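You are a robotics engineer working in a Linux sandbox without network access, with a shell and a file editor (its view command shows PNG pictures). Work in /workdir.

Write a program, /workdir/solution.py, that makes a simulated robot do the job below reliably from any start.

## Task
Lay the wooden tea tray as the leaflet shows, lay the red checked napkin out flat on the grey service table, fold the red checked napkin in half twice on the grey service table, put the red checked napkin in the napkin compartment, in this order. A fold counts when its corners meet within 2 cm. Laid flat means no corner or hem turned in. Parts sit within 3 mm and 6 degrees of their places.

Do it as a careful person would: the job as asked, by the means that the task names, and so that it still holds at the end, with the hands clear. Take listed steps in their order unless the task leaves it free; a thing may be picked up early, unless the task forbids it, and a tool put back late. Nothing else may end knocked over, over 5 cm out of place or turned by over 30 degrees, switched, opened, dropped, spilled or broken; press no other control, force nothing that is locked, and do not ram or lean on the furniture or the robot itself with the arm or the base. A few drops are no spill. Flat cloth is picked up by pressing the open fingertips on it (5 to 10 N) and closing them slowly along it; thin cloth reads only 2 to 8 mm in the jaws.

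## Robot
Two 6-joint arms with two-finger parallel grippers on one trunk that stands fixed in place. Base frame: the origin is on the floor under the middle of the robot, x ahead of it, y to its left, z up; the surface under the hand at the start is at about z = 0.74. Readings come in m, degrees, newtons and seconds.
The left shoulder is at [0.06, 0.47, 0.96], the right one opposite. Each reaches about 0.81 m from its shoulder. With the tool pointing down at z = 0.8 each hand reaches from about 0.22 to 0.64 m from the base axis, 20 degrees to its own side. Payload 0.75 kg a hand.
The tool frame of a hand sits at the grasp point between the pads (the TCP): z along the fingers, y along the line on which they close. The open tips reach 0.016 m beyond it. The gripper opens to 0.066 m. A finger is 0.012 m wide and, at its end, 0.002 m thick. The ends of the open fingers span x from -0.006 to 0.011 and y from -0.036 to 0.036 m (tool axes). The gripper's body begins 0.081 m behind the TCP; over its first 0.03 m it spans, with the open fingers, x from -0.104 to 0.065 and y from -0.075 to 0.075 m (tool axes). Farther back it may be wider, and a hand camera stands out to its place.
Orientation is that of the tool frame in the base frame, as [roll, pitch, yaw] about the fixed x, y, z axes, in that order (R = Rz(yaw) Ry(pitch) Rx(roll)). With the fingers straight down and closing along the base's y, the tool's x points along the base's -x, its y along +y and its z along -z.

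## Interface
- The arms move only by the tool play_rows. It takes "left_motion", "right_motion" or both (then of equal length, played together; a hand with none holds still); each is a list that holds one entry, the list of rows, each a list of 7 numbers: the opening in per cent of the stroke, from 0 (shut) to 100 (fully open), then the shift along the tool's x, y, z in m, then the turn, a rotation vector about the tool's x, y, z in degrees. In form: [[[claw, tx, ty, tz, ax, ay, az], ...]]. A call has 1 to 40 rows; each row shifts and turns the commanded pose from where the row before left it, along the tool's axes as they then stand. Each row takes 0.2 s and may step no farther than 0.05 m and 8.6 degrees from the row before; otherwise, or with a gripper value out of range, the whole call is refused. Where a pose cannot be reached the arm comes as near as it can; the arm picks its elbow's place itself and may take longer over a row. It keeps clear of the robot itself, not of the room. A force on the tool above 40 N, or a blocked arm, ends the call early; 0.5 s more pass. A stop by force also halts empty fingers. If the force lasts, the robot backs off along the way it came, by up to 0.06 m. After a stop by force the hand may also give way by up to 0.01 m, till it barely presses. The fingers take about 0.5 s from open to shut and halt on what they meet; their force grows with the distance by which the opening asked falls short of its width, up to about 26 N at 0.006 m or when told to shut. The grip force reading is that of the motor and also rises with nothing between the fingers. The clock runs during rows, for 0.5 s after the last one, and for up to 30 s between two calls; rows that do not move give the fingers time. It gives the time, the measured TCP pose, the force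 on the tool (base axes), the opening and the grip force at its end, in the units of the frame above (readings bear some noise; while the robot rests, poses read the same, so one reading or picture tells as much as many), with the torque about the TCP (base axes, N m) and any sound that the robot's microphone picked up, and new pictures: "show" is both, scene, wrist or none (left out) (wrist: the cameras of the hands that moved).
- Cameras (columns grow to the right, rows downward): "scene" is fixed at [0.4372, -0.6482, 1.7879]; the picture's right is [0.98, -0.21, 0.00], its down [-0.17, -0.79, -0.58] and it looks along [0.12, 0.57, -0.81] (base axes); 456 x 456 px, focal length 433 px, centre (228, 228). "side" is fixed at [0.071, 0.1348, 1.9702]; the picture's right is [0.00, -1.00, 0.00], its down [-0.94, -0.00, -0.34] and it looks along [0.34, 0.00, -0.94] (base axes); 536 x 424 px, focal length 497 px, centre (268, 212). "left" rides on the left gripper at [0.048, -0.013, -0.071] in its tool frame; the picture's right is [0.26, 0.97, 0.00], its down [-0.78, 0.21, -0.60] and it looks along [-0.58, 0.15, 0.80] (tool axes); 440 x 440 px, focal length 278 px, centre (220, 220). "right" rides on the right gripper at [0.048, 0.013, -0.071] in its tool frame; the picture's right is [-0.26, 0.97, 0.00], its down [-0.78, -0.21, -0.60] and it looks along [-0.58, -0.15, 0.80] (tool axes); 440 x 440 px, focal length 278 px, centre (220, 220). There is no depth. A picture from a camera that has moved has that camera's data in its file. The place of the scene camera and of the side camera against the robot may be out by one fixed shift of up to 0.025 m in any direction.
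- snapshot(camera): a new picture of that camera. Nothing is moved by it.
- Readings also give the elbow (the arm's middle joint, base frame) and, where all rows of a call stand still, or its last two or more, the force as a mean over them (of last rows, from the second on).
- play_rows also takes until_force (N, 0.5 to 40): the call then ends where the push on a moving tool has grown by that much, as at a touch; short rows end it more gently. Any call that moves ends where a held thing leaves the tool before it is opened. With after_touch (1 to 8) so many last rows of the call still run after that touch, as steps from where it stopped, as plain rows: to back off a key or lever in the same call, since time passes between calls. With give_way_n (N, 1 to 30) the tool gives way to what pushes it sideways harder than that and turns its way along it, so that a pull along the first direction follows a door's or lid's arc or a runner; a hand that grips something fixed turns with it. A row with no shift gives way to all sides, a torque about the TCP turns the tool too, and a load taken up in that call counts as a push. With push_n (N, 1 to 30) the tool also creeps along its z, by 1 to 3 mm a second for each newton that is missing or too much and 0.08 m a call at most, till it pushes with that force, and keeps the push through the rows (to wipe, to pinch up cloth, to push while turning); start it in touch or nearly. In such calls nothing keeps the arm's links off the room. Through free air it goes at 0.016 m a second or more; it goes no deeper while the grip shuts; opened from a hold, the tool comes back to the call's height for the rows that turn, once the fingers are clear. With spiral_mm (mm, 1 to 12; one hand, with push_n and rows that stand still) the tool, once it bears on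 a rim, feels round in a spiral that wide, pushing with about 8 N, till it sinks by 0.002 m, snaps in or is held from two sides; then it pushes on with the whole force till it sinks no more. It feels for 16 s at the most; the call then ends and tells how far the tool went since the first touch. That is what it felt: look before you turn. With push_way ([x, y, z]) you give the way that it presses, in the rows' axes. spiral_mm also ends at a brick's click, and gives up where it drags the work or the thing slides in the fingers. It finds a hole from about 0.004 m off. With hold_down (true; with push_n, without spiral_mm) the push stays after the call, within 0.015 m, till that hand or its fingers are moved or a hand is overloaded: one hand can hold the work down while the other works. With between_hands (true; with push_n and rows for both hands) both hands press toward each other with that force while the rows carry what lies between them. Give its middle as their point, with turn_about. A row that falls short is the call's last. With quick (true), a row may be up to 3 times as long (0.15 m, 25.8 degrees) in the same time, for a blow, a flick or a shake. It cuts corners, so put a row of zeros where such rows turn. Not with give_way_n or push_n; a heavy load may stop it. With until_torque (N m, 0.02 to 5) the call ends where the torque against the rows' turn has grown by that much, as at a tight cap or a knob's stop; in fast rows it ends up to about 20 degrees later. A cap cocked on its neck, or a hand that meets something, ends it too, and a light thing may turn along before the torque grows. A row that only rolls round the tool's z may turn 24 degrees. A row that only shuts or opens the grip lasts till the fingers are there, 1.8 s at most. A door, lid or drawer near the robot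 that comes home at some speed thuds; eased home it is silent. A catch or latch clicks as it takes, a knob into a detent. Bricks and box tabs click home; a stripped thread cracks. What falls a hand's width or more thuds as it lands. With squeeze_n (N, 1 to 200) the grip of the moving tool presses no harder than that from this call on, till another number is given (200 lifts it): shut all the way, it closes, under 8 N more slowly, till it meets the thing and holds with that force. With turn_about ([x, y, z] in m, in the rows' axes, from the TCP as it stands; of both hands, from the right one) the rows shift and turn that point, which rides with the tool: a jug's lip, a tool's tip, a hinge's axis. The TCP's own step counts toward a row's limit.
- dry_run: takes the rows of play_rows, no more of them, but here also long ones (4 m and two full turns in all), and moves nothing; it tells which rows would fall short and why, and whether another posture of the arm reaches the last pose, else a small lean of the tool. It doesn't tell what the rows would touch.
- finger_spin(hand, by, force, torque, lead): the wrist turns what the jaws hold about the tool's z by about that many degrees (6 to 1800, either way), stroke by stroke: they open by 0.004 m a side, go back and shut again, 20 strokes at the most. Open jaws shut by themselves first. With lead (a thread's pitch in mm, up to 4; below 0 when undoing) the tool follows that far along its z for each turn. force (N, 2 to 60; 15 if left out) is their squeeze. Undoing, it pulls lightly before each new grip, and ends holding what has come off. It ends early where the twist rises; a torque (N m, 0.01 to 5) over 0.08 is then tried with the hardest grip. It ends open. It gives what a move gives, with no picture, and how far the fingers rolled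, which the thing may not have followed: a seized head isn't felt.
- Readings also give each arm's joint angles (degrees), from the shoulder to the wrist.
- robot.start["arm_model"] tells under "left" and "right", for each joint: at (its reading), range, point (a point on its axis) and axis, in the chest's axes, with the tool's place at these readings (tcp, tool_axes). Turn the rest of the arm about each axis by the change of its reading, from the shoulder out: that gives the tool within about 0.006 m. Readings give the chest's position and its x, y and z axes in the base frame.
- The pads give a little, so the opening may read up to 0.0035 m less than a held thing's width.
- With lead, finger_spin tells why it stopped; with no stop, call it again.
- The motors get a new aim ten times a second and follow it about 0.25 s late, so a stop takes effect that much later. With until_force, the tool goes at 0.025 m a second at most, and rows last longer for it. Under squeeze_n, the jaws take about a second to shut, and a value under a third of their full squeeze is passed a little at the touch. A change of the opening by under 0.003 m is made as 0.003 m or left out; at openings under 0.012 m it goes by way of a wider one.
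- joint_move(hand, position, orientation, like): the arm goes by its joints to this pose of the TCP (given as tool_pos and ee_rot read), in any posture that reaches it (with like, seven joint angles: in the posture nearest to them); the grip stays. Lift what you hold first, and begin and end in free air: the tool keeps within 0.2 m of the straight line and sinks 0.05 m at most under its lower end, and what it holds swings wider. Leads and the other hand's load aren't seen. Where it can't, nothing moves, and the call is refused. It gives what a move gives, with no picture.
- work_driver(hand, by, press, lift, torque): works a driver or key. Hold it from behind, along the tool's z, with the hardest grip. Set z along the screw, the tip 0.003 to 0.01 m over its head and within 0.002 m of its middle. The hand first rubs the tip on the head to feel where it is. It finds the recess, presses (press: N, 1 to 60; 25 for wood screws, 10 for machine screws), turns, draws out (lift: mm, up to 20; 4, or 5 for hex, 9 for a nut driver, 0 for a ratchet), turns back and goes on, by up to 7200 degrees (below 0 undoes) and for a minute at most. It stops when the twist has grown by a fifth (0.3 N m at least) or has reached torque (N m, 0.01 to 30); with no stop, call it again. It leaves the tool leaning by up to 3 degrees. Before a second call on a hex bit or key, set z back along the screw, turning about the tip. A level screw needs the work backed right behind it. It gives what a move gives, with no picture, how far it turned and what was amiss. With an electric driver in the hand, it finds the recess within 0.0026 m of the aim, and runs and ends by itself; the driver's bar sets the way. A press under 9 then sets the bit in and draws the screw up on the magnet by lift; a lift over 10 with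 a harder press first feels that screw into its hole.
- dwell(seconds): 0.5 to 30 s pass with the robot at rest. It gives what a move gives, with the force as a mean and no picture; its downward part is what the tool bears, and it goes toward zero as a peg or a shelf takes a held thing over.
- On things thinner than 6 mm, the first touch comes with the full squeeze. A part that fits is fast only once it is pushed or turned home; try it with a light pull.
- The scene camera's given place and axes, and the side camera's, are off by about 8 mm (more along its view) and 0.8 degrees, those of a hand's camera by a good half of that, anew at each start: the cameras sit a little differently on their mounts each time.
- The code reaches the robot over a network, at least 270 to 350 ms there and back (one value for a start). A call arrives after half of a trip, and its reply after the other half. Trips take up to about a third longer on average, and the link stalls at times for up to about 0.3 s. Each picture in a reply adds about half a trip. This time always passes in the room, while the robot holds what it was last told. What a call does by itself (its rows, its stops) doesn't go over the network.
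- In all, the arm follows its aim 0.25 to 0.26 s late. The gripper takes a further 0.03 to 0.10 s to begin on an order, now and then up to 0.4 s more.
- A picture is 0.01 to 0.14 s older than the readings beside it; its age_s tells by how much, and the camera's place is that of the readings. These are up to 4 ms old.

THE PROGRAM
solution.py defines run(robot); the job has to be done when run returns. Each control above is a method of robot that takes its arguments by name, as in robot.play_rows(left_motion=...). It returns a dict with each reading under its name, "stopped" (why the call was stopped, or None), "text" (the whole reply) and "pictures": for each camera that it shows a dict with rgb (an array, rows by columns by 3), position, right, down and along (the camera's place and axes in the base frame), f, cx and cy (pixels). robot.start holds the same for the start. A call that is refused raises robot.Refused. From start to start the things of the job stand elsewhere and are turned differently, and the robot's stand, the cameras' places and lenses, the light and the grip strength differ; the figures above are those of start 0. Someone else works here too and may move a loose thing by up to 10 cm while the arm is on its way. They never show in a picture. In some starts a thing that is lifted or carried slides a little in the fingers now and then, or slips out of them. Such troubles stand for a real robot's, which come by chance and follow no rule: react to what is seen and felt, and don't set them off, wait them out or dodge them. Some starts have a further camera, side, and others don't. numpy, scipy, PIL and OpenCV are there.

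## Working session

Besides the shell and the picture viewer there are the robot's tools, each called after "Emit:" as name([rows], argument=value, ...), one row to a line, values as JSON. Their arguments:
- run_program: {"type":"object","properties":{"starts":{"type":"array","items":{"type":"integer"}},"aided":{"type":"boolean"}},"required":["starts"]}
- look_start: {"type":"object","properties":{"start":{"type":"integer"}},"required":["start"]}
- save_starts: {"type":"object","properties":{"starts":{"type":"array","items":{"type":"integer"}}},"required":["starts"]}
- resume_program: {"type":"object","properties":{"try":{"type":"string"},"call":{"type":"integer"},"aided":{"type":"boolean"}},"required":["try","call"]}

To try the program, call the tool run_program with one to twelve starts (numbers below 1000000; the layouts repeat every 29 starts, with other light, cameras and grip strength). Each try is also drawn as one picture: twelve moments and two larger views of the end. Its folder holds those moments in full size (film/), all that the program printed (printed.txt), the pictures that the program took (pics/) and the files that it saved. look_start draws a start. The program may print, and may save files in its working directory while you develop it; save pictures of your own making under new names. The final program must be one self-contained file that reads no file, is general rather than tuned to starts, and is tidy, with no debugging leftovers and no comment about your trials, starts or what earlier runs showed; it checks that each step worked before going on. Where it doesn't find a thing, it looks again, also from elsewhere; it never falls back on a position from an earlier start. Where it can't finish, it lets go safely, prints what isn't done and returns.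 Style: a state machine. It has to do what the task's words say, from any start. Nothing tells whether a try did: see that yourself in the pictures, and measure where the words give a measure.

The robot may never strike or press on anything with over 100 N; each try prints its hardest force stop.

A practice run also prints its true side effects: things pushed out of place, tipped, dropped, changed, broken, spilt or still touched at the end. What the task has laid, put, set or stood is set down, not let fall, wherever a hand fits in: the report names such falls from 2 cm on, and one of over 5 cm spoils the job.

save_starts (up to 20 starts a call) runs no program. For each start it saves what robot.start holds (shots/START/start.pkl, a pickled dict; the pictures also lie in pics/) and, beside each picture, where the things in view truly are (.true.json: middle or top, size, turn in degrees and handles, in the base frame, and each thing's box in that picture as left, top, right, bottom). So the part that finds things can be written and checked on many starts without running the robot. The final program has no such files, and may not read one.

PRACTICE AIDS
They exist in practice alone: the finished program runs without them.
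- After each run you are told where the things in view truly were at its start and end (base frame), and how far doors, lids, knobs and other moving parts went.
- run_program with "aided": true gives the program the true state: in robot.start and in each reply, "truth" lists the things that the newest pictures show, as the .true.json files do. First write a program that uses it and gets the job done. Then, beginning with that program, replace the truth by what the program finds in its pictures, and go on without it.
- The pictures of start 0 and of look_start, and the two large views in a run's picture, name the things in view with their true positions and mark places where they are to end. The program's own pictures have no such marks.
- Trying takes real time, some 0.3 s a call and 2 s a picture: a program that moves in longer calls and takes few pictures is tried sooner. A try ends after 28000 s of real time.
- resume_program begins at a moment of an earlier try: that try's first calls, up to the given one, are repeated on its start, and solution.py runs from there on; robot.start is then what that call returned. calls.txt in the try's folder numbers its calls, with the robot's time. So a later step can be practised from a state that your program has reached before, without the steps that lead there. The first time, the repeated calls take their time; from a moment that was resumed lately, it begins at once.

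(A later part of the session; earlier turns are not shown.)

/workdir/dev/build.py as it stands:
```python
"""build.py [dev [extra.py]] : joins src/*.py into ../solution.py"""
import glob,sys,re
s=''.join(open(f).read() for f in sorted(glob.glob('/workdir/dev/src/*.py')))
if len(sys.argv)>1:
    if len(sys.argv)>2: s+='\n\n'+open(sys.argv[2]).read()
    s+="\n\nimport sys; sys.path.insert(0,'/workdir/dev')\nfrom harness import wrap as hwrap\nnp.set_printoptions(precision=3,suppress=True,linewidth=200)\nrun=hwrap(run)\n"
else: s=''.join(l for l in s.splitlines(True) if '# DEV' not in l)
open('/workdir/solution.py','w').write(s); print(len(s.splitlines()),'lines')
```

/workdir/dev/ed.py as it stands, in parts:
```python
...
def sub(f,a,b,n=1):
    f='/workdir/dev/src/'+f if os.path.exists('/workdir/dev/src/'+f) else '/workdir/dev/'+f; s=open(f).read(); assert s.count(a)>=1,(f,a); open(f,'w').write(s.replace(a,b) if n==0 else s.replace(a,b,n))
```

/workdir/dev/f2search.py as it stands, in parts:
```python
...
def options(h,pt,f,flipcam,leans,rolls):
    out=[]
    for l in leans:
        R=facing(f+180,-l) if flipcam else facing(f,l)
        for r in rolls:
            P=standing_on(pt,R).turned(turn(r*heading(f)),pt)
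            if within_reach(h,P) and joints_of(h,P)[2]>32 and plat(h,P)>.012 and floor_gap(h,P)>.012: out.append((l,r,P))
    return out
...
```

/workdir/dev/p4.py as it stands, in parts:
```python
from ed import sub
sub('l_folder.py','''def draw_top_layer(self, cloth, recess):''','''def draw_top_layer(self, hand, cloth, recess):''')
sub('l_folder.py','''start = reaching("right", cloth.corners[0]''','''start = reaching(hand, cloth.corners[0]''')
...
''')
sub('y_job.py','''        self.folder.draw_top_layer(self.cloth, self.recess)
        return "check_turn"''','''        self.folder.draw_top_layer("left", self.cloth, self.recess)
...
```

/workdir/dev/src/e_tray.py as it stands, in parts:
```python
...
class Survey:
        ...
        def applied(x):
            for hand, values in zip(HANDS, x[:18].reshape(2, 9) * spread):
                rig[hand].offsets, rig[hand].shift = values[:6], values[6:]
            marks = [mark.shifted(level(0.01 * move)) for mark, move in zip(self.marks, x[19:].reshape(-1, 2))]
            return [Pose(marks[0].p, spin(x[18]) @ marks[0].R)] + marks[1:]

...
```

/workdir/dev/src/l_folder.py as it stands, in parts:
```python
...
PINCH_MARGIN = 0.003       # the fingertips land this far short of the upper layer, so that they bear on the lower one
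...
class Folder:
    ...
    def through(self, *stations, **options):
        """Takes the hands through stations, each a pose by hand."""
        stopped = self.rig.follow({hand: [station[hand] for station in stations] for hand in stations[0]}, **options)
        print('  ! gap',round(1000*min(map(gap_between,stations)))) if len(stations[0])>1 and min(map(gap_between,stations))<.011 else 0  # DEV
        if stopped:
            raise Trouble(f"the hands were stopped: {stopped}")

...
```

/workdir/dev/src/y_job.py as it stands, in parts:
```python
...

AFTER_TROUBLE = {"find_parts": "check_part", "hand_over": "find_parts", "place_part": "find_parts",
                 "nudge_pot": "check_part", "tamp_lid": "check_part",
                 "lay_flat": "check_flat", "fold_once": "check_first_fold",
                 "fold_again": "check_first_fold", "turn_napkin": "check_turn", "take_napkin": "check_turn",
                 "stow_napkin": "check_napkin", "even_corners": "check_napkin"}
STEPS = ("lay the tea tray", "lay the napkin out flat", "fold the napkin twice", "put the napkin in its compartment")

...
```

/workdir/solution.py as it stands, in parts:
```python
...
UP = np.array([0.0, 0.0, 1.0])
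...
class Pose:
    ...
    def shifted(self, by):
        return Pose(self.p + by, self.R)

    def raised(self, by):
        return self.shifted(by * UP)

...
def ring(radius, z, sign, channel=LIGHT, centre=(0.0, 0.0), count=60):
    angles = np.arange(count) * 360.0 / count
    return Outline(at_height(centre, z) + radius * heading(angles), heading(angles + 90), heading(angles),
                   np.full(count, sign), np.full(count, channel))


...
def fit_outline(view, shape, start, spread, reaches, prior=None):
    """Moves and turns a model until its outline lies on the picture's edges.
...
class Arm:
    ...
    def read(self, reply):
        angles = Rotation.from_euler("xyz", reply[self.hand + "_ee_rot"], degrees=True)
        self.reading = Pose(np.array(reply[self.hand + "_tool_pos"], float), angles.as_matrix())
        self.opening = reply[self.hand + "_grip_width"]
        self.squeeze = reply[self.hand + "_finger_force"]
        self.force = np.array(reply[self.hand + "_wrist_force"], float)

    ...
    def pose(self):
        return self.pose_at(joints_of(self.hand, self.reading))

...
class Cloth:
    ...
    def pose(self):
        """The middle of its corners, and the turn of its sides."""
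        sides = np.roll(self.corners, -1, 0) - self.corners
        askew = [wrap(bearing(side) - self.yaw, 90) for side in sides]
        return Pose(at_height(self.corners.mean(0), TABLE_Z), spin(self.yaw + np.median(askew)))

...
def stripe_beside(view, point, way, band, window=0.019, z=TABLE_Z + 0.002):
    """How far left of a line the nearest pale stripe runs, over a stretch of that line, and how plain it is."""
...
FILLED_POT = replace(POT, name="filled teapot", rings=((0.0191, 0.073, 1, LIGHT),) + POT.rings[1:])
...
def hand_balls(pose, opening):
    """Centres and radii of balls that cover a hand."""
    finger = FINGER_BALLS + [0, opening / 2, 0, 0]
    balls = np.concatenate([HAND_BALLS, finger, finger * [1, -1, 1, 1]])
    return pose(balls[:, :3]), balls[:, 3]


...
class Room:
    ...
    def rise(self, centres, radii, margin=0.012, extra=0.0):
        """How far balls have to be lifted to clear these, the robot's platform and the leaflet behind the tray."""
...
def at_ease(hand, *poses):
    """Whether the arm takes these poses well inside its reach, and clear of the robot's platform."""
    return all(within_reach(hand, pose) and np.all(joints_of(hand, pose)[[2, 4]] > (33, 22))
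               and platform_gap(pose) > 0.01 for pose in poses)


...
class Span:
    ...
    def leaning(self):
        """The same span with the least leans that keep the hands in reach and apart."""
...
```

```bash
cd /workdir/dev; cat src/j_tea.py
```

```text
# ---------------------------------------------------------------- moving the tea things

SEARCH_SPOTS = ((0.34, 0.32), (0.6, 0.34), (0.42, 0.5), (0.62, 0.48), (0.36, 0.08))
FAIRLY_SURE = 0.7       # has to do for a part that is seen aslant, or that sits askew on the pot


class Waiter:
    """Finds, carries and sets down the tea things, and keeps track of where they stand."""

    def __init__(self, survey):
        self.rig, self.survey, self.room = survey.rig, survey, Room(survey.marks[0], {})
        self.laid, self.marks = [], {}

    def look_from(self, hand, pose):
        self.rig.travel(hand, pose, opening=FULL_OPENING, rest=1, show=True)
        return self.rig.views[hand]

    def look_at(self, hand, target, distance, roll=0):
        return self.look_from(hand, best_viewpoint(self.rig[hand], self.room, target, distance, roll))

    def spot(self, hand, part, near, span, **options):
        """Seeks a part in the hand's latest picture; sure finds on the table also serve the calibration."""
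        view = self.rig.views[hand]
        certainty, fit = spot_part(view, part, near, span, **options)
        if certainty > 1.3 and fit.pose.p[1] > self.room.tray.p[1] + TRAY_HALF[1] and span < 0.05:
            if part not in self.marks or norm(level(self.survey.marks[self.marks[part]].p - fit.pose.p)) > 0.012:
                self.marks[part] = self.survey.new_mark(fit.pose)
            self.survey.note(hand, view, fit, self.marks[part])
        return certainty, fit.pose

    def note_parts(self, hand, near, span):
        """Notes the loose parts that the hand's latest picture shows on the table; gives those that it found."""
        found = {}
        for part in PARTS:
            if part not in self.laid:
                certainty, pose = self.spot(hand, part, at_height(near, TABLE_Z), span, rises=(-0.009, 0.0, 0.009))
                if certainty > 1.08 and all(norm(level(pose.p - self.place_of(other).p)) > 0.04 for other in self.laid):
                    found[part] = Pose(pose.p, self.room.parts.get(part, pose).R)
        self.room.parts.update(found)
        return found

    def search(self, wanted):
        """Looks over the table from one place after another until these parts are found; gives those that are not."""
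        missing = set(wanted)
        spots = [("left", spot) for spot in SEARCH_SPOTS] + [("right", self.room.tray([0.05, 0.05, 0]))]
        for roll, (hand, spot) in product((0, 90), spots):
            if missing:
                self.rig.park(OTHER[hand])
                self.look_at(hand, at_height(spot, TABLE_Z + 0.03), 0.33, roll)
                missing -= set(self.note_parts(hand, spot, 0.22))
        for part in missing:
            self.room.parts.pop(part, None)
        return missing

    def is_on_pot(self, part):
        return (part in (INFUSER, LID) and part in self.room.parts
                and norm(level(self.room.parts[part].p - self.place_of(part).p)) < 0.012)

    def locate(self, hand, part):
        """Looks at a part from close above, the pot from as many sides as it takes to be sure of its handle."""
        sightings = []
        for roll in (0, 60, -60, 120):
            last = self.room.parts[part]
            view = self.look_at(hand, last([0, 0, part.height]), 0.21, roll)
            if part in PARTS and norm(level(last.p - self.place_of(part).p)) > 0.02:
                self.note_parts(hand, last.p, 0.2)
            certainty, pose = self.spot(hand, part, self.room.parts[part].p, 0.03)
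            if certainty > (FAIRLY_SURE if self.is_on_pot(part) else 1.0):
                sightings = [seen for seen in sightings if norm(seen[1].p - pose.p) < 0.006] + [(view, pose)]
                pose, lead = turn_pot(sightings) if part.grip_aside else (pose, np.inf)
                self.room.parts[part] = pose
                if lead > 5:
                    return pose
        raise Trouble(f"the {part.name} is not where it was")

    def reach_for(self, hand, part, goal, keep_turn):
        """Brings the open hand close over a part that still stands there; gives its pose and the grips for it."""
        for _ in range(3):
            source = self.locate(hand, part)
            beside = self.room.without(part, *([FILLED_POT] if part is LID else []), *([POT] if part is INFUSER else []))
            cost, take, put = plan_grip(hand, part, source, goal, beside, keep_turn)
            if cost > 25:
                raise Trouble(f"the {hand} hand can't take the {part.name} there")
            self.look_from(hand, Pose(source([0, 0, part.height]) - take.R @ (TIP + [0, 0, 0.04]), take.R))
            certainty, pose = self.spot(hand, part, source.p, 0.007, rises=(-0.002, 0.002))
            print('   near',part.name,'%.2f'%certainty,np.round((pose.p-source.p)*1000,1),'cost %.1f'%cost)  # DEV
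            needed = FAIRLY_SURE if take.R[2, 2] > -0.9 or self.is_on_pot(part) else 1.0
            if certainty > needed and norm(pose.p - source.p) < 0.008:
                return Pose(pose.p, source.R), take.shifted(pose.p - source.p), put
        raise Trouble(f"the {part.name} doesn't stay where it is")

    def take(self, hand, part, source, take):
        """Grips a part and lifts it a little; gives its pose in the tool frame."""
        rig, arm = self.rig, self.rig[hand]
        above = source.p[2] + part.height + 0.008 - take(TIP)[2]
        rig.go(hand, take.raised(above + 0.012), take.raised(above + 0.004), opening=part.opening, step=0.015, rest=1)
        rig.settle({hand: take.raised(above)}, 0.0015, 2)
        stopped = rig.go(hand, take, step=0.008, rest=1)
        if not stopped:
            rig.settle({hand: take}, 0.0015, 1)
        print('   take',np.round((arm.pose(TIP)-take(TIP))*1000,1),stopped)  # DEV
        self.marks.pop(part, None)
        if stopped or norm((arm.pose(TIP) - take(TIP)) * [1, 1, 0.5 if part is POT else 1]) > 0.0055:
            raise Trouble(f"the hand doesn't get down round the {part.name}")
        rig.grip([hand], min(part.width + 0.005, part.opening), 2)
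        rig.grip([hand], 0.0, 1)
        held = arm.pose.inverse() @ source
        held.p[1] = take.inverse()(source.p)[1]
        self.room.parts[part] = source
        self.carry(hand, part, held, [take.raised(0.008), take.raised(0.018)], 0.01)
        return self.in_hand(hand, part, held, 0.006)

    def carry(self, hand, part, held, route, step):
        """Follows a route with a part in the hand, and makes sure that it is still there."""
        arm = self.rig[hand]
        stopped = self.rig.go(hand, *route, step=step, rest=1, show=True)
        if stopped or abs(arm.opening - part.width) > 0.007:
            self.room.parts[part] = upright(Pose(at_height((arm.pose @ held).p, TABLE_Z), (arm.pose @ held).R))
            raise Trouble(f"the {part.name} is not in the hand ({stopped})")

    def in_hand(self, hand, part, held, span):
        """The held part's pose in the tool frame, as the latest picture shows it. A finger hides the pot's mouth."""
        view, tool = self.rig.views[hand], self.rig[hand].pose
        expected = tool @ held
        if part.grip_aside:
            print('   held w%.1f'%(self.rig[hand].opening*1000))  # DEV
            return held
        for rises in ((-0.004, 0.0), (-0.02, -0.016, -0.012, -0.008)):
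            fit = fit_part(view, part, Pose(spot_part(view, part, expected.p, span, rises)[1].pose.p, expected.R), 2.0)
            if fit.support > 0.7:
                break
        pose = fit.pose if fit.support > 0.7 else expected
        print('   held w%.1f'%(self.rig[hand].opening*1000),'%.2f %.2f'%(fit.support,fit.seen),np.round((fit.pose.p-expected.p)*1000,1),np.round(turn_vector(pose.R@expected.R.T),1))  # DEV
        return tool.inverse() @ pose

    def line_up(self, hand, part, put):
        """Brings a held part in line close over its place, coming down all the while, unless it touches down early."""
        arm = self.rig[hand]
        for height in (0.008, 0.005, 0.003, 0.002, 0.001, 0.0005, 0.0, 0.0):
            self.rig.go(hand, put.raised(part.entry + height), step=0.012, rest=1)
            print('   low',np.round((arm.pose(TIP)-put(TIP))*1000,1))  # DEV
            if arm.force[2] > 13 or (height < 0.0025 and norm(level(arm.pose(TIP) - put(TIP))) < 0.0007):
                return

    def let_go(self, hand, part):
        arm = self.rig[hand]
        self.rig.grip([hand], min(part.width + 0.016, FULL_OPENING), 1)
        self.rig.go(hand, arm.pose.raised(part.height - part.grip_height + 0.02), step=0.012)

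    def move(self, hand, part, goal, precise):
        """Takes a part from where it stands to a goal; if precise, in line to a millimetre and turned as the goal."""
        rig, keep_turn = self.rig, precise and bool(part.grip_aside)
        rig.robot.tag=f'{hand} {part.name.split()[-1]} reach'  # DEV
        source, take, put = self.reach_for(hand, part, goal, keep_turn)
        goal = goal if keep_turn else Pose(goal.p, put.R @ take.R.T @ source.R)
        rig.robot.tag=f'{hand} {part.name.split()[-1]} take'  # DEV
        held = self.take(hand, part, source, take)
        rig.robot.tag=f'{hand} {part.name.split()[-1]} carry'  # DEV
        if norm(level(goal.p - source.p)) > 0.02:
            self.carry(hand, part, held, low_route(hand, part, held, rig[hand].pose, put, self.room.without(part)), 0.025)
            held = self.in_hand(hand, part, held, 0.004)
        rig.robot.tag=f'{hand} {part.name.split()[-1]} set'  # DEV
        put = goal @ held.inverse()
        rig.robot.note(held=(held.p,held.R),goal=(goal.p,goal.R))  # DEV
        if precise:
            self.line_up(hand, part, put)
        if precise and part is INFUSER:
            rig.go(hand, put.raised(self.room.parts[POT].p[2] + POT.height + 0.004 - put(TIP)[2]), step=0.006, rest=1)
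        elif not precise:
            rig.go(hand, put.raised(-0.001), step=0.006, rest=1)
        print('   set',np.round((rig[hand].pose(TIP)-put(TIP))*1000,1),rig[hand].force)  # DEV
        self.room.parts[part] = goal
        self.let_go(hand, part)

    def nudge(self, point, way, stroke):
        """Pushes with one finger of the right hand, by closing the jaws, until its end has come along a way to a point."""
        rig, width = self.rig, 0.02
        options = [facing(bearing(way) + side, lean) for lean in (0, 12, -12) for side in (90, -90)]
        pose = min((Pose(point + width / 2 * way - axes @ TIP, axes) for axes in options),
                   key=lambda tried: awkwardness("right", tried, width, Room(self.room.tray, {})) + 100 * tried.R[2, 2])
        rig.travel("right", pose.raised(0.03), opening=width + 2 * stroke + 0.008)
        rig.go("right", pose.raised(0.012), pose.raised(0.003), step=0.008, rest=1)
        rig.settle({"right": pose}, 0.0008, 3)
        rig.grip(["right"], width, 2)
        print('   nudge',np.round((rig['right'].pose(TIP)-pose(TIP))*1000,1),np.round(way,2),rig['right'].opening)  # DEV
        rig.grip(["right"], width + 0.01, 1)
        rig.go("right", pose.raised(0.03), step=0.012)

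    def nudge_pot(self, part):
        """Turns the pot by its handle or shifts it by its collar, whichever is farther off."""
        pose, goal = self.room.parts[part], self.place_of(part)
        twist, shift = turn_vector(goal.R @ pose.R.T)[2], level(goal.p - pose.p)
        self.rig.robot.tag='nudge'  # DEV
        if abs(twist) / 6 > norm(shift) / 0.003:
            turned, way = Pose(pose.p, goal.R), np.sign(twist) * goal.R[:, 1]
            self.nudge(turned([0.057, 0, 0.052]) - 0.005 * way, way, min(0.001 * abs(twist), 0.018))
        else:
            stroke, way = min(norm(shift), 0.012), unit(shift)
            self.nudge(pose.p + (stroke - POT.rings[2][0] - 0.001) * way + 0.0762 * UP, way, stroke)

    def tamp_lid(self):
        """Presses lightly on the lid, either side of its knob, so that it slips off the collar into its seat."""
        goal = self.place_of(LID)
        pose = plan_grip("right", LID, goal, goal, self.room.without(LID, FILLED_POT), False)[1]
        self.rig.travel("right", pose.raised(0.035), opening=LID.opening, rest=1)
        self.rig.settle({"right": pose.raised(0.026)}, 0.0015, 2)
        self.rig.go("right", pose.raised(-0.002), step=0.008, rest=1)
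        print('   tamp',np.round((self.rig['right'].pose(TIP)-pose(TIP))*1000,1),self.rig['right'].force)  # DEV
        self.rig.go("right", pose.raised(0.035), step=0.012)

    def hand_over(self, part):
        """Sets a part where both hands reach it, and looks at it there."""
        middle = np.array([max(self.room.tray.p[0] - 0.08, 0.32), 0.01, TABLE_Z + 0.001])
        spots = [middle + [dx, dy, 0] for dx, dy in ((0, 0), (0.05, 0), (-0.03, 0.03), (0.04, 0.05))]
        spot = min(spots, key=lambda point: self.room.without(part).rise(point[None], np.array([0.09])))
        self.move("left", part, Pose(spot), precise=False)
        self.look_at("left", spot + part.height * UP, 0.17)
        self.spot("left", part, spot, 0.015)

    def place_of(self, part):
        """The infuser and the lid go where the pot stands."""
        pot = self.room.parts.get(FILLED_POT) or self.room.parts.get(POT)
        if part in (INFUSER, LID) and POT in self.laid:
            return pot.shifted(part.place - POT.place)
        return self.room.tray @ Pose(part.place, spin(HANDLE_BEARING))

    def follow_tray(self, view):
        """Takes over the tray's pose if a picture plainly shows it elsewhere; tells whether that is far off."""
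        known = self.room.tray
        fit = fit_tray(view, known, (6, 4, 3, 2))
        if fit.support < 0.45:
            view = self.look_at("right", known([0.03, 0, 0.01]), 0.33)
            guesses = [known, spot_tray(view, known.p, 0.25, bearing(known.R[:, 0]) + np.arange(-40, 41, 4))]
            fit = max((fit_tray(view, guess) for guess in guesses), key=lambda tried: tried.support)
        mats = np.array([LARGE_MAT, SMALL_MAT])
        print('  tray %.2f'%fit.support,np.round((fit.pose(mats)-known(mats))*1000,1).tolist())  # DEV
        if fit.support > 0.5 and np.abs(fit.pose(mats) - known(mats))[:, :2].max() > 0.0015:
            self.room.tray = upright(Pose(at_height(fit.pose.p, TABLE_Z), fit.pose.R))
            for part in set(self.laid) & set(self.room.parts):
                self.room.parts[part] = self.room.tray @ known.inverse() @ self.room.parts[part]
        return norm(self.room.tray(mats) - known(mats)) > 0.01

    def is_seated(self, part):
        """Looks, from more sides if in doubt, whether the infuser or the lid sits level in the pot's mouth."""
        self.rig.robot.tag=f'check {part.name.split()[-1]}'  # DEV
        goal = self.place_of(part)
        for roll in (0, 70, -70):
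            view = self.look_at("right", goal([0, 0, part.height]), 0.14 if part is LID else 0.18, roll)
            if part is LID:
                starts = (goal, spot_part(view, LID, goal.p, 0.006, (0.0,))[1].pose)
                fit = max((fit_outline(view, lambda _: circles(LID), start, [0.003] * 3 + [4, 4, 0], (4, 3, 2, 2))
                           for start in starts), key=lambda tried: tried.support)
                sure, offset = fit.support > 0.7, (fit.pose.p - goal.p) * [1, 1, 2]
            else:
                certainty, pot = spot_part(view, FILLED_POT, self.room.parts[POT].p, 0.02, (0.0,))
                fit = fit_outline(view, lambda _: ring(*FILLED_POT.rings[0]), pot.pose, [0.003, 0.003, 0.006, 0, 0, 0], (3, 2, 2))
                sure, offset = certainty > 1 and fit.support > 0.9, fit.pose.p - pot.pose.p - 0.001 * UP
            print('  check',part.name,sure,'%.2f'%fit.support,np.round(offset*1000,1))  # DEV
            if sure and norm(offset) < 0.0045:
                return True
        certainty, pose = self.spot("right", part, goal.p, 0.01)
        self.room.parts.pop(part, None)
        if certainty > FAIRLY_SURE:
            self.room.parts[part] = pose
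        return False

    def miss_of(self, part):
        """Looks at a part on the tray; gives how far it is from its place, as a share of what is allowed."""
        self.rig.robot.tag=f'check {part.name.split()[-1]}'  # DEV
        for roll in (0, 0, 70, -70):
            view = self.look_at("right", self.place_of(part)([0, 0, part.height]), 0.18, roll)
            if self.follow_tray(view):
                continue
            goal, top = self.place_of(part), part.rings[0][1] * UP
            certainty, fit = spot_part(view, part, goal.p, 0.02, (0.0,))
            foot = view.on_plane(view.project(fit.pose.p + top), (goal.p + top)[2]) - top
            pose = turn_pot([(view, Pose(foot, goal.R))], 30)[0] if part.grip_aside else Pose(foot, goal.R)
            twist = turn_vector(pose.R @ goal.R.T)[2]
            print('  check',part.name,'%.2f'%certainty,np.round((foot-goal.p)[:2]*1000,1),'rise %.1f twist %.1f'%((fit.pose.p[2]-goal.p[2])*1000,twist))  # DEV
            if certainty > 0.9:
                self.room.parts[part] = pose
                return max(norm(foot - goal.p) / 0.003, abs(twist) / 6)
        return np.inf
```

```bash
cd /workdir/dev; cat src/k_cloth.py src/g_folding.py; python3 build.py; awk 'length>125 {print FILENAME": "FNR": "length}' ../solution.py
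```

```text
# ---------------------------------------------------------------- pressing and pinching cloth

THINNEST_HOLD = 0.0007
EMPTY_PINCH = 0.0011
TWO_LAYERS = 0.0033     # a pinch that holds both layers is at least so thick
WAD = 0.0048            # a single layer that is thicker has bunched up
DOUBLE_WAD = {"left": 0.0048, "right": 0.0065}      # the same for the crease, and for the two loose edges


def platform_gap(pose):
    centres, radii = hand_balls(pose, 0.0)
    beyond = np.maximum(centres[:, [0, 2]] - [PLATFORM_FRONT, PLATFORM_TOP], 0)
    return np.min(np.linalg.norm(beyond, axis=1) - radii)


def at_ease(hand, *poses):
    """Whether the arm takes these poses well inside its reach, and clear of the robot's platform."""
    return all(within_reach(hand, pose) and np.all(joints_of(hand, pose)[[2, 4]] > (33, 22))
               and platform_gap(pose) > 0.01 for pose in poses)


def gap_between(poses):
    """How near the two hands and forearms come to each other."""
    balls = []
    for hand in HANDS:
        waist, elevation = joints_of(hand, poses[hand])[:2]
        elbow = SHOULDERS[hand] + UPPER_ARM * (spin(waist) @ turn([0, -elevation, 0]))[:, 0]
        centres, radii = hand_balls(poses[hand], 0.024)
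        balls.append((np.r_[centres, np.linspace(centres[len(HAND_BALLS) - 1], elbow, 8)], np.r_[radii, 8 * [0.035]]))
    (left, left_radii), (right, right_radii) = balls
    return np.min(np.linalg.norm(left[:, None] - right, axis=2) - left_radii[:, None] - right_radii)


def reaching(hand, point, axes):
    """The finger ends at a point, with the hand tipped from these axes no more than the arm's reach demands."""
    hinge = np.cross(unit(level(point - SHOULDERS[hand])), UP)
    poses = [Pose(point - tipped @ TIP, tipped)
             for tipped in (turn(hinge * angle) @ axes for angle in sorted(range(-60, 61, 2), key=abs))]
    return next((pose for pose in poses if within_reach(hand, pose)), poses[0])


@dataclass
class Span:
    """Both hands on one line over the table, the left one ahead along its bearing, the jaws closing across it."""
    centre: np.ndarray
    bearing: float
    length: float
    leans: tuple
    cameras_inward: tuple = (False, False)

    def outward(self, hand):
        return heading(self.bearing) * (1 if hand == "left" else -1)

    def end(self, hand, height=0.0):
        return at_height(self.centre + self.length / 2 * self.outward(hand), TABLE_Z + height)

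    def through(self, left, right):
        return replace(self, centre=(left + right) / 2, bearing=bearing(left - right), length=norm(level(left - right)))

    def upright(self, hand, height=0.0):
        """A hand's pose at its end of the line, with both fingertips equally high."""
        index, outward = HANDS.index(hand), self.outward(hand)
        lean = self.leans[index]
        return standing_on(self.end(hand, height), facing(bearing(outward), -lean) if self.cameras_inward[index]
                           else facing(bearing(-outward), lean))

    def pose(self, hand, height, roll=0.0):
        """The same, rolled about the line as nearly by the given angle as the arm allows."""
        def allowed(pose):
            joints = joints_of(hand, pose)
            return within_reach(hand, pose) and platform_gap(pose) > 0.014 and joints[4] > 24 and abs(joints[5]) < 150

        upright = self.upright(hand, height)
        rolled = [upright.turned(turn(angle * heading(self.bearing)), self.end(hand, height))
                  for angle in sorted(range(-60, 61), key=lambda angle: abs(angle - roll))]
        return next(chain(filter(allowed, rolled), (pose for pose in rolled if within_reach(hand, pose))), upright)

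    def poses(self, height):
        return {hand: self.pose(hand, height) for hand in HANDS}

    def leaning(self):
        """The same span with the least leans that keep the hands in reach and apart."""
        for leans in sorted(product(range(-20, 21, 2), range(8, 45, 2)), key=lambda pair: np.hypot(pair[0] - 4, pair[1])):
            tried = replace(self, leans=leans)
            poses = {hand: tried.upright(hand) for hand in HANDS}
            if all(at_ease(hand, pose, pose.raised(0.055)) for hand, pose in poses.items()) and gap_between(poses) > 0.014:
                return tried
        raise Trouble("the hands can't both get at the napkin")


def pinch_thickness(arm):
    """The opening of the shut jaws, with what the squeeze has pressed out of it."""
    return arm.opening + 0.000036 * arm.squeeze


def toe_of(arm):
    return arm.pose(toe(arm.pose.R))


def fingertip_heights(arm):
    return toe_of(arm)[2] + arm.pose.R[2, 1] * arm.opening * np.array([-0.5, 0.5])


def finger_slope(arm):
    return np.degrees(arm.pose.R[2, 1])


def press_down(rig, goals, push):
    """Sets the fingertips on the cloth; gives the options that keep them pressed on it."""
    rig.settle({hand: goal.raised(0.014) for hand, goal in goals.items()}, within=0.0015, tries=2)
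    paths = {}
    for hand, goal in goals.items():
        outward = unit(level(goal.p - SHOULDERS[hand]))
        braced = goal.turned(turn(0.8 * np.cross(UP, outward)), goal(TIP))
        paths[hand] = [goal.raised(0.006), braced.shifted(-0.003 * outward - 0.004 * UP)]
    rig.follow(paths, step=0.005, rest=1)
    pressed = {"push_n": push, "push_way": unit(sum(-goal.R[2] for goal in goals.values())).tolist()}
    rig.play({hand: 3 * [still(rig[hand].claw)] for hand in goals}, **pressed)
    return pressed


def land(rig, goals, push, across, miss, allowed):
    """Presses the hands down, and again a little aside, till each misses its line by no more than is allowed."""
    aims = dict(goals)
    for tries_left in (3, 2, 1, 0):
        pressed = press_down(rig, aims, push)
        misses = {hand: miss(hand) for hand in goals}
        print('   land',*['%.1f'%(1000*m) for m in misses.values()])  # DEV
        if not tries_left or all(abs(misses[hand]) < allowed[hand] for hand in goals):
            break
        aims = {hand: aims[hand].shifted(-0.7 * np.clip(misses[hand], -0.005, 0.005) * across) for hand in goals}
        rig.follow({hand: [rig[hand].pose.raised(0.014)] for hand in goals}, step=0.01)
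    balance(rig, goals, pressed)
    return pressed


def rock(rig, angles, pressed):
    rows = {}
    for hand, angle in angles.items():
        axes, rest = rig[hand].pose.R, still(rig[hand].claw)
        roll = axes.T @ unit(np.cross(axes[:, 1], UP)) * angle
        rows[hand] = [[rest[0], *(toe(axes) - turn(roll) @ toe(axes)), *roll], rest, rest]
    rig.play(rows, **pressed)


def balance(rig, hands, pressed):
    """Rocks the pressed hands onto one fingertip and then the other, and levels them so that both bear."""
    heights = {hand: [] for hand in hands}
    for finger, slope in enumerate((1.8, -1.8)):
        rock(rig, {hand: slope - finger_slope(rig[hand]) for hand in hands}, pressed)
        for hand in hands:
            heights[hand].append(fingertip_heights(rig[hand])[finger])
    level_at = {hand: np.clip(np.degrees(np.diff(heights[hand])[0] / rig[hand].opening), -1.3, 1.3) for hand in hands}
    for attempt in range(3):
        errors = {hand: level_at[hand] - finger_slope(rig[hand]) for hand in hands}
        if max(map(abs, errors.values())) < 0.15:
            break
        rock(rig, {hand: (error + 0.15 * np.sign(error) * (attempt == 0 or error < 0)) * (abs(error) >= 0.15)
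                   for hand, error in errors.items()}, pressed)


def gather(rig, hands, pressed, pinned=np.zeros(3)):
    """Shuts the pressed fingers slowly; the finger on the `pinned` side, if one is given, stays where it is."""
    rows = {}
    for hand in hands:
        widths, toward = np.r_[np.linspace(rig[hand].claw, 0.0125, 8), 0.004, 0.004], rig[hand].pose.R.T @ pinned
        rows[hand] = [[100 * after / FULL_OPENING * (after > 0.01), *toward * (before - after) / 2, 0, 0, 0]
                      for before, after in zip(widths, widths[1:])]
        rig[hand].direction[1] = -1
    rig.play(rows, **pressed)
    if max(rig[hand].opening for hand in hands) > 0.0055:
        rig.grip(hands, 0.0, 2, **pressed)


def spread(rig, hands, pressed):
    """Undoes a pinch: the fingers open on the cloth, drawing it flat again, and are lifted off."""
    rig.grip(hands, 0.014, 1, **pressed)
    rig.grip(hands, 0.06, 7, **pressed)
    rig.follow({hand: [rig[hand].pose.raised(height) for height in (0.02, 0.12)] for hand in hands}, step=0.015)


# ---------------------------------------------------------------- hands on the table

def facing(forward, lean):
    """Tool axes with the camera behind, the fingers leaning forward, and the jaws closing across that."""
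    return spin(forward) @ turn([0, -lean, 0]) @ DOWN


def toe(axes):
    """The point between the finger ends that meets the table first, in the tool frame."""
    return TIP - [0.005 * np.clip(axes[2, 0] / 0.1, -1, 1), 0, 0]


def standing_on(point, axes):
    return Pose(point - axes @ toe(axes), axes)
2058 lines
../solution.py: 592: 126
../solution.py: 1288: 130
../solution.py: 1590: 129
../solution.py: 1594: 129
../solution.py: 1685: 134
../solution.py: 1697: 133
../solution.py: 1728: 126
../solution.py: 1806: 127
```

```bash
cd /workdir/dev; cp -r src old/src_053; for n in 592 1288 1590 1594 1685 1697 1728 1806; do sed -n "${n}p" ../solution.py; done; cat ed.py; cat src/a_base.py
```

```text
        self.marks = applied(least_squares(misses, np.concatenate(known + [np.zeros(1 + 2 * len(self.marks))]), max_nfev=6).x)
                fit = fit_outline(view, lambda _: ring(*FILLED_POT.rings[0]), pot.pose, [0.003, 0.003, 0.006, 0, 0, 0], (3, 2, 2))
        for (_, place, slack, signs), lean in product(sorted(options, key=lambda option: -option[0]), (0, 10, -10, 20, -20, 30)):
            if at_ease(hand, path[0].raised(0.04), *path) and not any(self.room.rise(*hand_balls(pose, 0.016)) for pose in path):
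        span = span.through(crease - 0.017 * far, edge + (np.clip(strip, 0.005, 0.018) - PINCH_MARGIN) * far - 0.001 * left).leaning()
            stripes = [aside - stripe_beside(view, point + aside * left, -far, (0.012, 0.024), 0.016)[0] for aside in (0.024, -0.03)]
        self.through(*[{"left": each.pose("left", 0.18), "right": each.pose("right", 0.165)} for each in carried], step=0.025)
        self.through(*[{"right": stations[-1]["right"].shifted(up * UP - 0.018 * inward)} for up in (0.022, 0.12)], step=0.012)
import os
def sub(f,a,b,n=1):
    f='/workdir/dev/src/'+f if os.path.exists('/workdir/dev/src/'+f) else '/workdir/dev/'+f; s=open(f).read(); assert s.count(a)>=1,(f,a); open(f,'w').write(s.replace(a,b) if n==0 else s.replace(a,b,n))
"""Lays the tea tray, folds the napkin twice and puts it in its compartment.

Lengths are in metres and angles in degrees, in the robot's base frame unless said otherwise.
"""
from collections import Counter
from contextlib import suppress
from dataclasses import dataclass, field, replace
from itertools import chain, product

import cv2
import numpy as np
from scipy import ndimage
from scipy.optimize import least_squares
from scipy.spatial.transform import Rotation

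HANDS = ("left", "right")
OTHER = dict(zip(HANDS, reversed(HANDS)))
UP = np.array([0.0, 0.0, 1.0])
TABLE_Z = 0.74


class Trouble(Exception):
    """A step did not work out; the state machine decides what follows."""


# ---------------------------------------------------------------- geometry

def turn(vector):
    return Rotation.from_rotvec(vector, degrees=True).as_matrix()


def turn_vector(matrix):
    return Rotation.from_matrix(matrix).as_rotvec(degrees=True)


def spin(angle):
    return turn(angle * UP)


def norm(vector):
    return float(np.linalg.norm(vector))


def unit(vector):
    return vector / np.maximum(np.linalg.norm(vector, axis=-1, keepdims=True), 1e-12)


def wrap(angle, period=360.0):
    return (angle + period / 2) % period - period / 2


def bearing(vector):
    return float(np.degrees(np.arctan2(vector[1], vector[0])))


def heading(angle):
    a = np.radians(angle)
    return np.stack([np.cos(a), np.sin(a), 0 * a], -1)


def at_height(point, z):
    return np.array([point[0], point[1], z])


def level(vector):
    return at_height(vector, 0.0)


def tilt_between(a, b):
    """The shortest turn that takes direction a to direction b, as a rotation vector."""
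    axis = np.cross(a, b)
    return unit(axis) * np.degrees(np.arctan2(norm(axis), a @ b))


@dataclass
class Pose:
    p: np.ndarray
    R: np.ndarray = field(default_factory=lambda: np.eye(3))

    def __matmul__(self, other):
        return Pose(self.p + self.R @ other.p, self.R @ other.R)

    def __call__(self, points):
        return self.p + np.asarray(points) @ self.R.T

    def inverse(self):
        return Pose(-self.R.T @ self.p, self.R.T)

    def shifted(self, by):
        return Pose(self.p + by, self.R)

    def raised(self, by):
        return self.shifted(by * UP)

    def turned(self, R, about):
        return Pose(about + R @ (self.p - about), R @ self.R)


def upright(pose):
    return Pose(pose.p, spin(bearing(pose.R[:, 0])))
```

```bash
cd /workdir/dev; grep -n '#' ../solution.py | grep -v '^[0-9]*:# ----' ; grep -n 'DEV\|robot.tag\|robot.note\|truth' ../solution.py; python3 -m pyflakes ../solution.py 2>&1 | head
```

```text
251:TIP = np.array([0.003, 0.0, 0.015])     # middle between the finger ends, in the tool frame
612:FIRST_STRIPES = (0.043, 0.037)      # from the top layer's hemmed edge, and from its other loose edge
785:    rings: tuple            # its sharp circles, the two plainest first: radius, height, sign and channel
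786:    grip_height: float      # of the finger ends
787:    width: float            # between the jaws
788:    opening: float          # of the jaws on their way to it
789:    place: np.ndarray       # in the tray's frame
790:    entry: float = 0.003    # how high over its place it has to be in line
791:    sag: float = 0.016      # how much lower it may come to hang if it slides in the jaws
792:    grip_aside: float = 0.0     # from its axis, along the line on which the jaws close
793:    bulk: tuple = ((0.0, 0.03),)    # upright cylinders that cover it: place along x, and radius
807:WALL_GRIP_TILT = 9.0        # how the jaws sit on the pot's shoulder and ledge
808:HANDLE_BEARING = -90.0      # on the tray; the spout then points at the small mat
1052:FAIRLY_SURE = 0.7       # has to do for a part that is seen aslant, or that sits askew on the pot
1319:TWO_LAYERS = 0.0033     # a pinch that holds both layers is at least so thick
1320:WAD = 0.0048            # a single layer that is thicker has bunched up
1321:DOUBLE_WAD = {"left": 0.0048, "right": 0.0065}      # the same for the crease, and for the two loose edges
1501:              (0.07, 0.07, 1.0), (0.035, 0.038, 0.88), (0.0, 0.012, 0.6))       # way left, height, share of the roll
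1502:SECOND_LAY_TILT = {"left": 0.015, "right": -0.01}    # so that the loose corners land before the crease does
1504:SECOND_LAY_DRIFT = 0.02    # draws the upper layers towards the open side, where the lowest one tends to stick out
1505:PINCH_MARGIN = 0.003       # the fingertips land this far short of the upper layer, so that they bear on the lower one
1507:WHEEL_BACK = 20     # turning too far and back again undoes the lag of the lowest layer
python3.13: No module named pyflakes
```

```bash
cd /workdir/dev; cat > tidy1.py <<'EOF'
from ed import sub
sub('e_tray.py','''        self.marks = applied(least_squares(misses, np.concatenate(known + [np.zeros(1 + 2 * len(self.marks))]), max_nfev=6).x)
''','''        guess = np.concatenate(known + [np.zeros(1 + 2 * len(self.marks))])
        self.marks = applied(least_squares(misses, guess, max_nfev=6).x)
''')
sub('j_tea.py','''                fit = fit_outline(view, lambda _: ring(*FILLED_POT.rings[0]), pot.pose, [0.003, 0.003, 0.006, 0, 0, 0], (3, 2, 2))
''','''                fit = fit_outline(view, lambda _: ring(*FILLED_POT.rings[0]), pot.pose,
                                  [0.003, 0.003, 0.006, 0, 0, 0], (3, 2, 2))
''')
sub('l_folder.py','''        for (_, place, slack, signs), lean in product(sorted(options, key=lambda option: -option[0]), (0, 10, -10, 20, -20, 30)):
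''','''        options.sort(key=lambda option: -option[0])
        for (_, place, slack, signs), lean in product(options, (0, 10, -10, 20, -20, 30)):
''')
sub('l_folder.py','''            if at_ease(hand, path[0].raised(0.04), *path) and not any(self.room.rise(*hand_balls(pose, 0.016)) for pose in path):
''','''            if (at_ease(hand, path[0].raised(0.04), *path)
                    and not any(self.room.rise(*hand_balls(pose, 0.016)) for pose in path)):
''')
sub('l_folder.py','''        span = span.through(crease - 0.017 * far, edge + (np.clip(strip, 0.005, 0.018) - PINCH_MARGIN) * far - 0.001 * left).leaning()
''','''        inset = np.clip(strip, 0.005, 0.018) - PINCH_MARGIN
        span = span.through(crease - 0.017 * far, edge + inset * far - 0.001 * left).leaning()
''')
sub('l_folder.py','''            stripes = [aside - stripe_beside(view, point + aside * left, -far, (0.012, 0.024), 0.016)[0] for aside in (0.024, -0.03)]
''','''            stripes = [aside - stripe_beside(view, point + aside * left, -far, (0.012, 0.024), 0.016)[0]
                       for aside in (0.024, -0.03)]
''')
sub('l_folder.py','''        self.through(*[{"left": each.pose("left", 0.18), "right": each.pose("right", 0.165)} for each in carried], step=0.025)
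''','''        self.through(*[{"left": each.pose("left", 0.18), "right": each.pose("right", 0.165)} for each in carried],
                     step=0.025)
''')
sub('l_folder.py','''        self.through(*[{"right": stations[-1]["right"].shifted(up * UP - 0.018 * inward)} for up in (0.022, 0.12)], step=0.012)
''','''        self.through(*[{"right": stations[-1]["right"].shifted(up * UP - 0.018 * inward)} for up in (0.022, 0.12)],
                     step=0.012)
''')
sub('y_job.py','''AFTER_TROUBLE = {"find_parts": "check_part", "hand_over": "find_parts", "place_part": "find_parts",
                 "nudge_pot": "check_part", "tamp_lid": "check_part",
                 "lay_flat": "check_flat", "fold_once": "check_first_fold",
                 "fold_again": "check_first_fold", "turn_napkin": "check_turn", "take_napkin": "check_turn",
                 "stow_napkin": "check_napkin", "even_corners": "check_napkin"}
''','''AFTER_TROUBLE = {"find_parts": "check_part", "hand_over": "find_parts", "place_part": "find_parts",
                 "nudge_pot": "check_part", "tamp_lid": "check_part", "lay_flat": "check_flat",
                 "fold_once": "check_first_fold", "fold_again": "check_first_fold", "turn_napkin": "check_turn",
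                 "take_napkin": "check_turn", "stow_napkin": "check_napkin", "even_corners": "check_napkin"}
''')
EOF
python3 tidy1.py; python3 build.py; python3 -c "
import ast,sys
src=open('/workdir/solution.py').read(); t=ast.parse(src)
names={}
for n in ast.walk(t):
    if isinstance(n,ast.Name): names[n.id]=names.get(n.id,0)+1
    if isinstance(n,ast.Attribute): names[n.attr]=names.get(n.attr,0)+1
import re
for n in ast.walk(t):
    if isinstance(n,(ast.FunctionDef,ast.ClassDef)) and n.name not in names and not n.name.startswith('__') and '\"%s\"'%n.name not in src: print('unused def',n.name)
for n in t.body:
    if isinstance(n,ast.Assign):
        for x in ast.walk(n.targets[0]):
            if isinstance(x,ast.Name) and names[x.id]<2: print('unused const',x.id)
    if isinstance(n,(ast.Import,ast.ImportFrom)):
        for a in n.names:
            if (a.asname or a.name) not in names: print('unused import',a.name)
"; awk 'length>125' ../solution.py; cd ..; python3 -c "import solution"; cp solution.py dev/old/solution_054.py
```

```text
2065 lines
unused def tilt_between
unused def run
```

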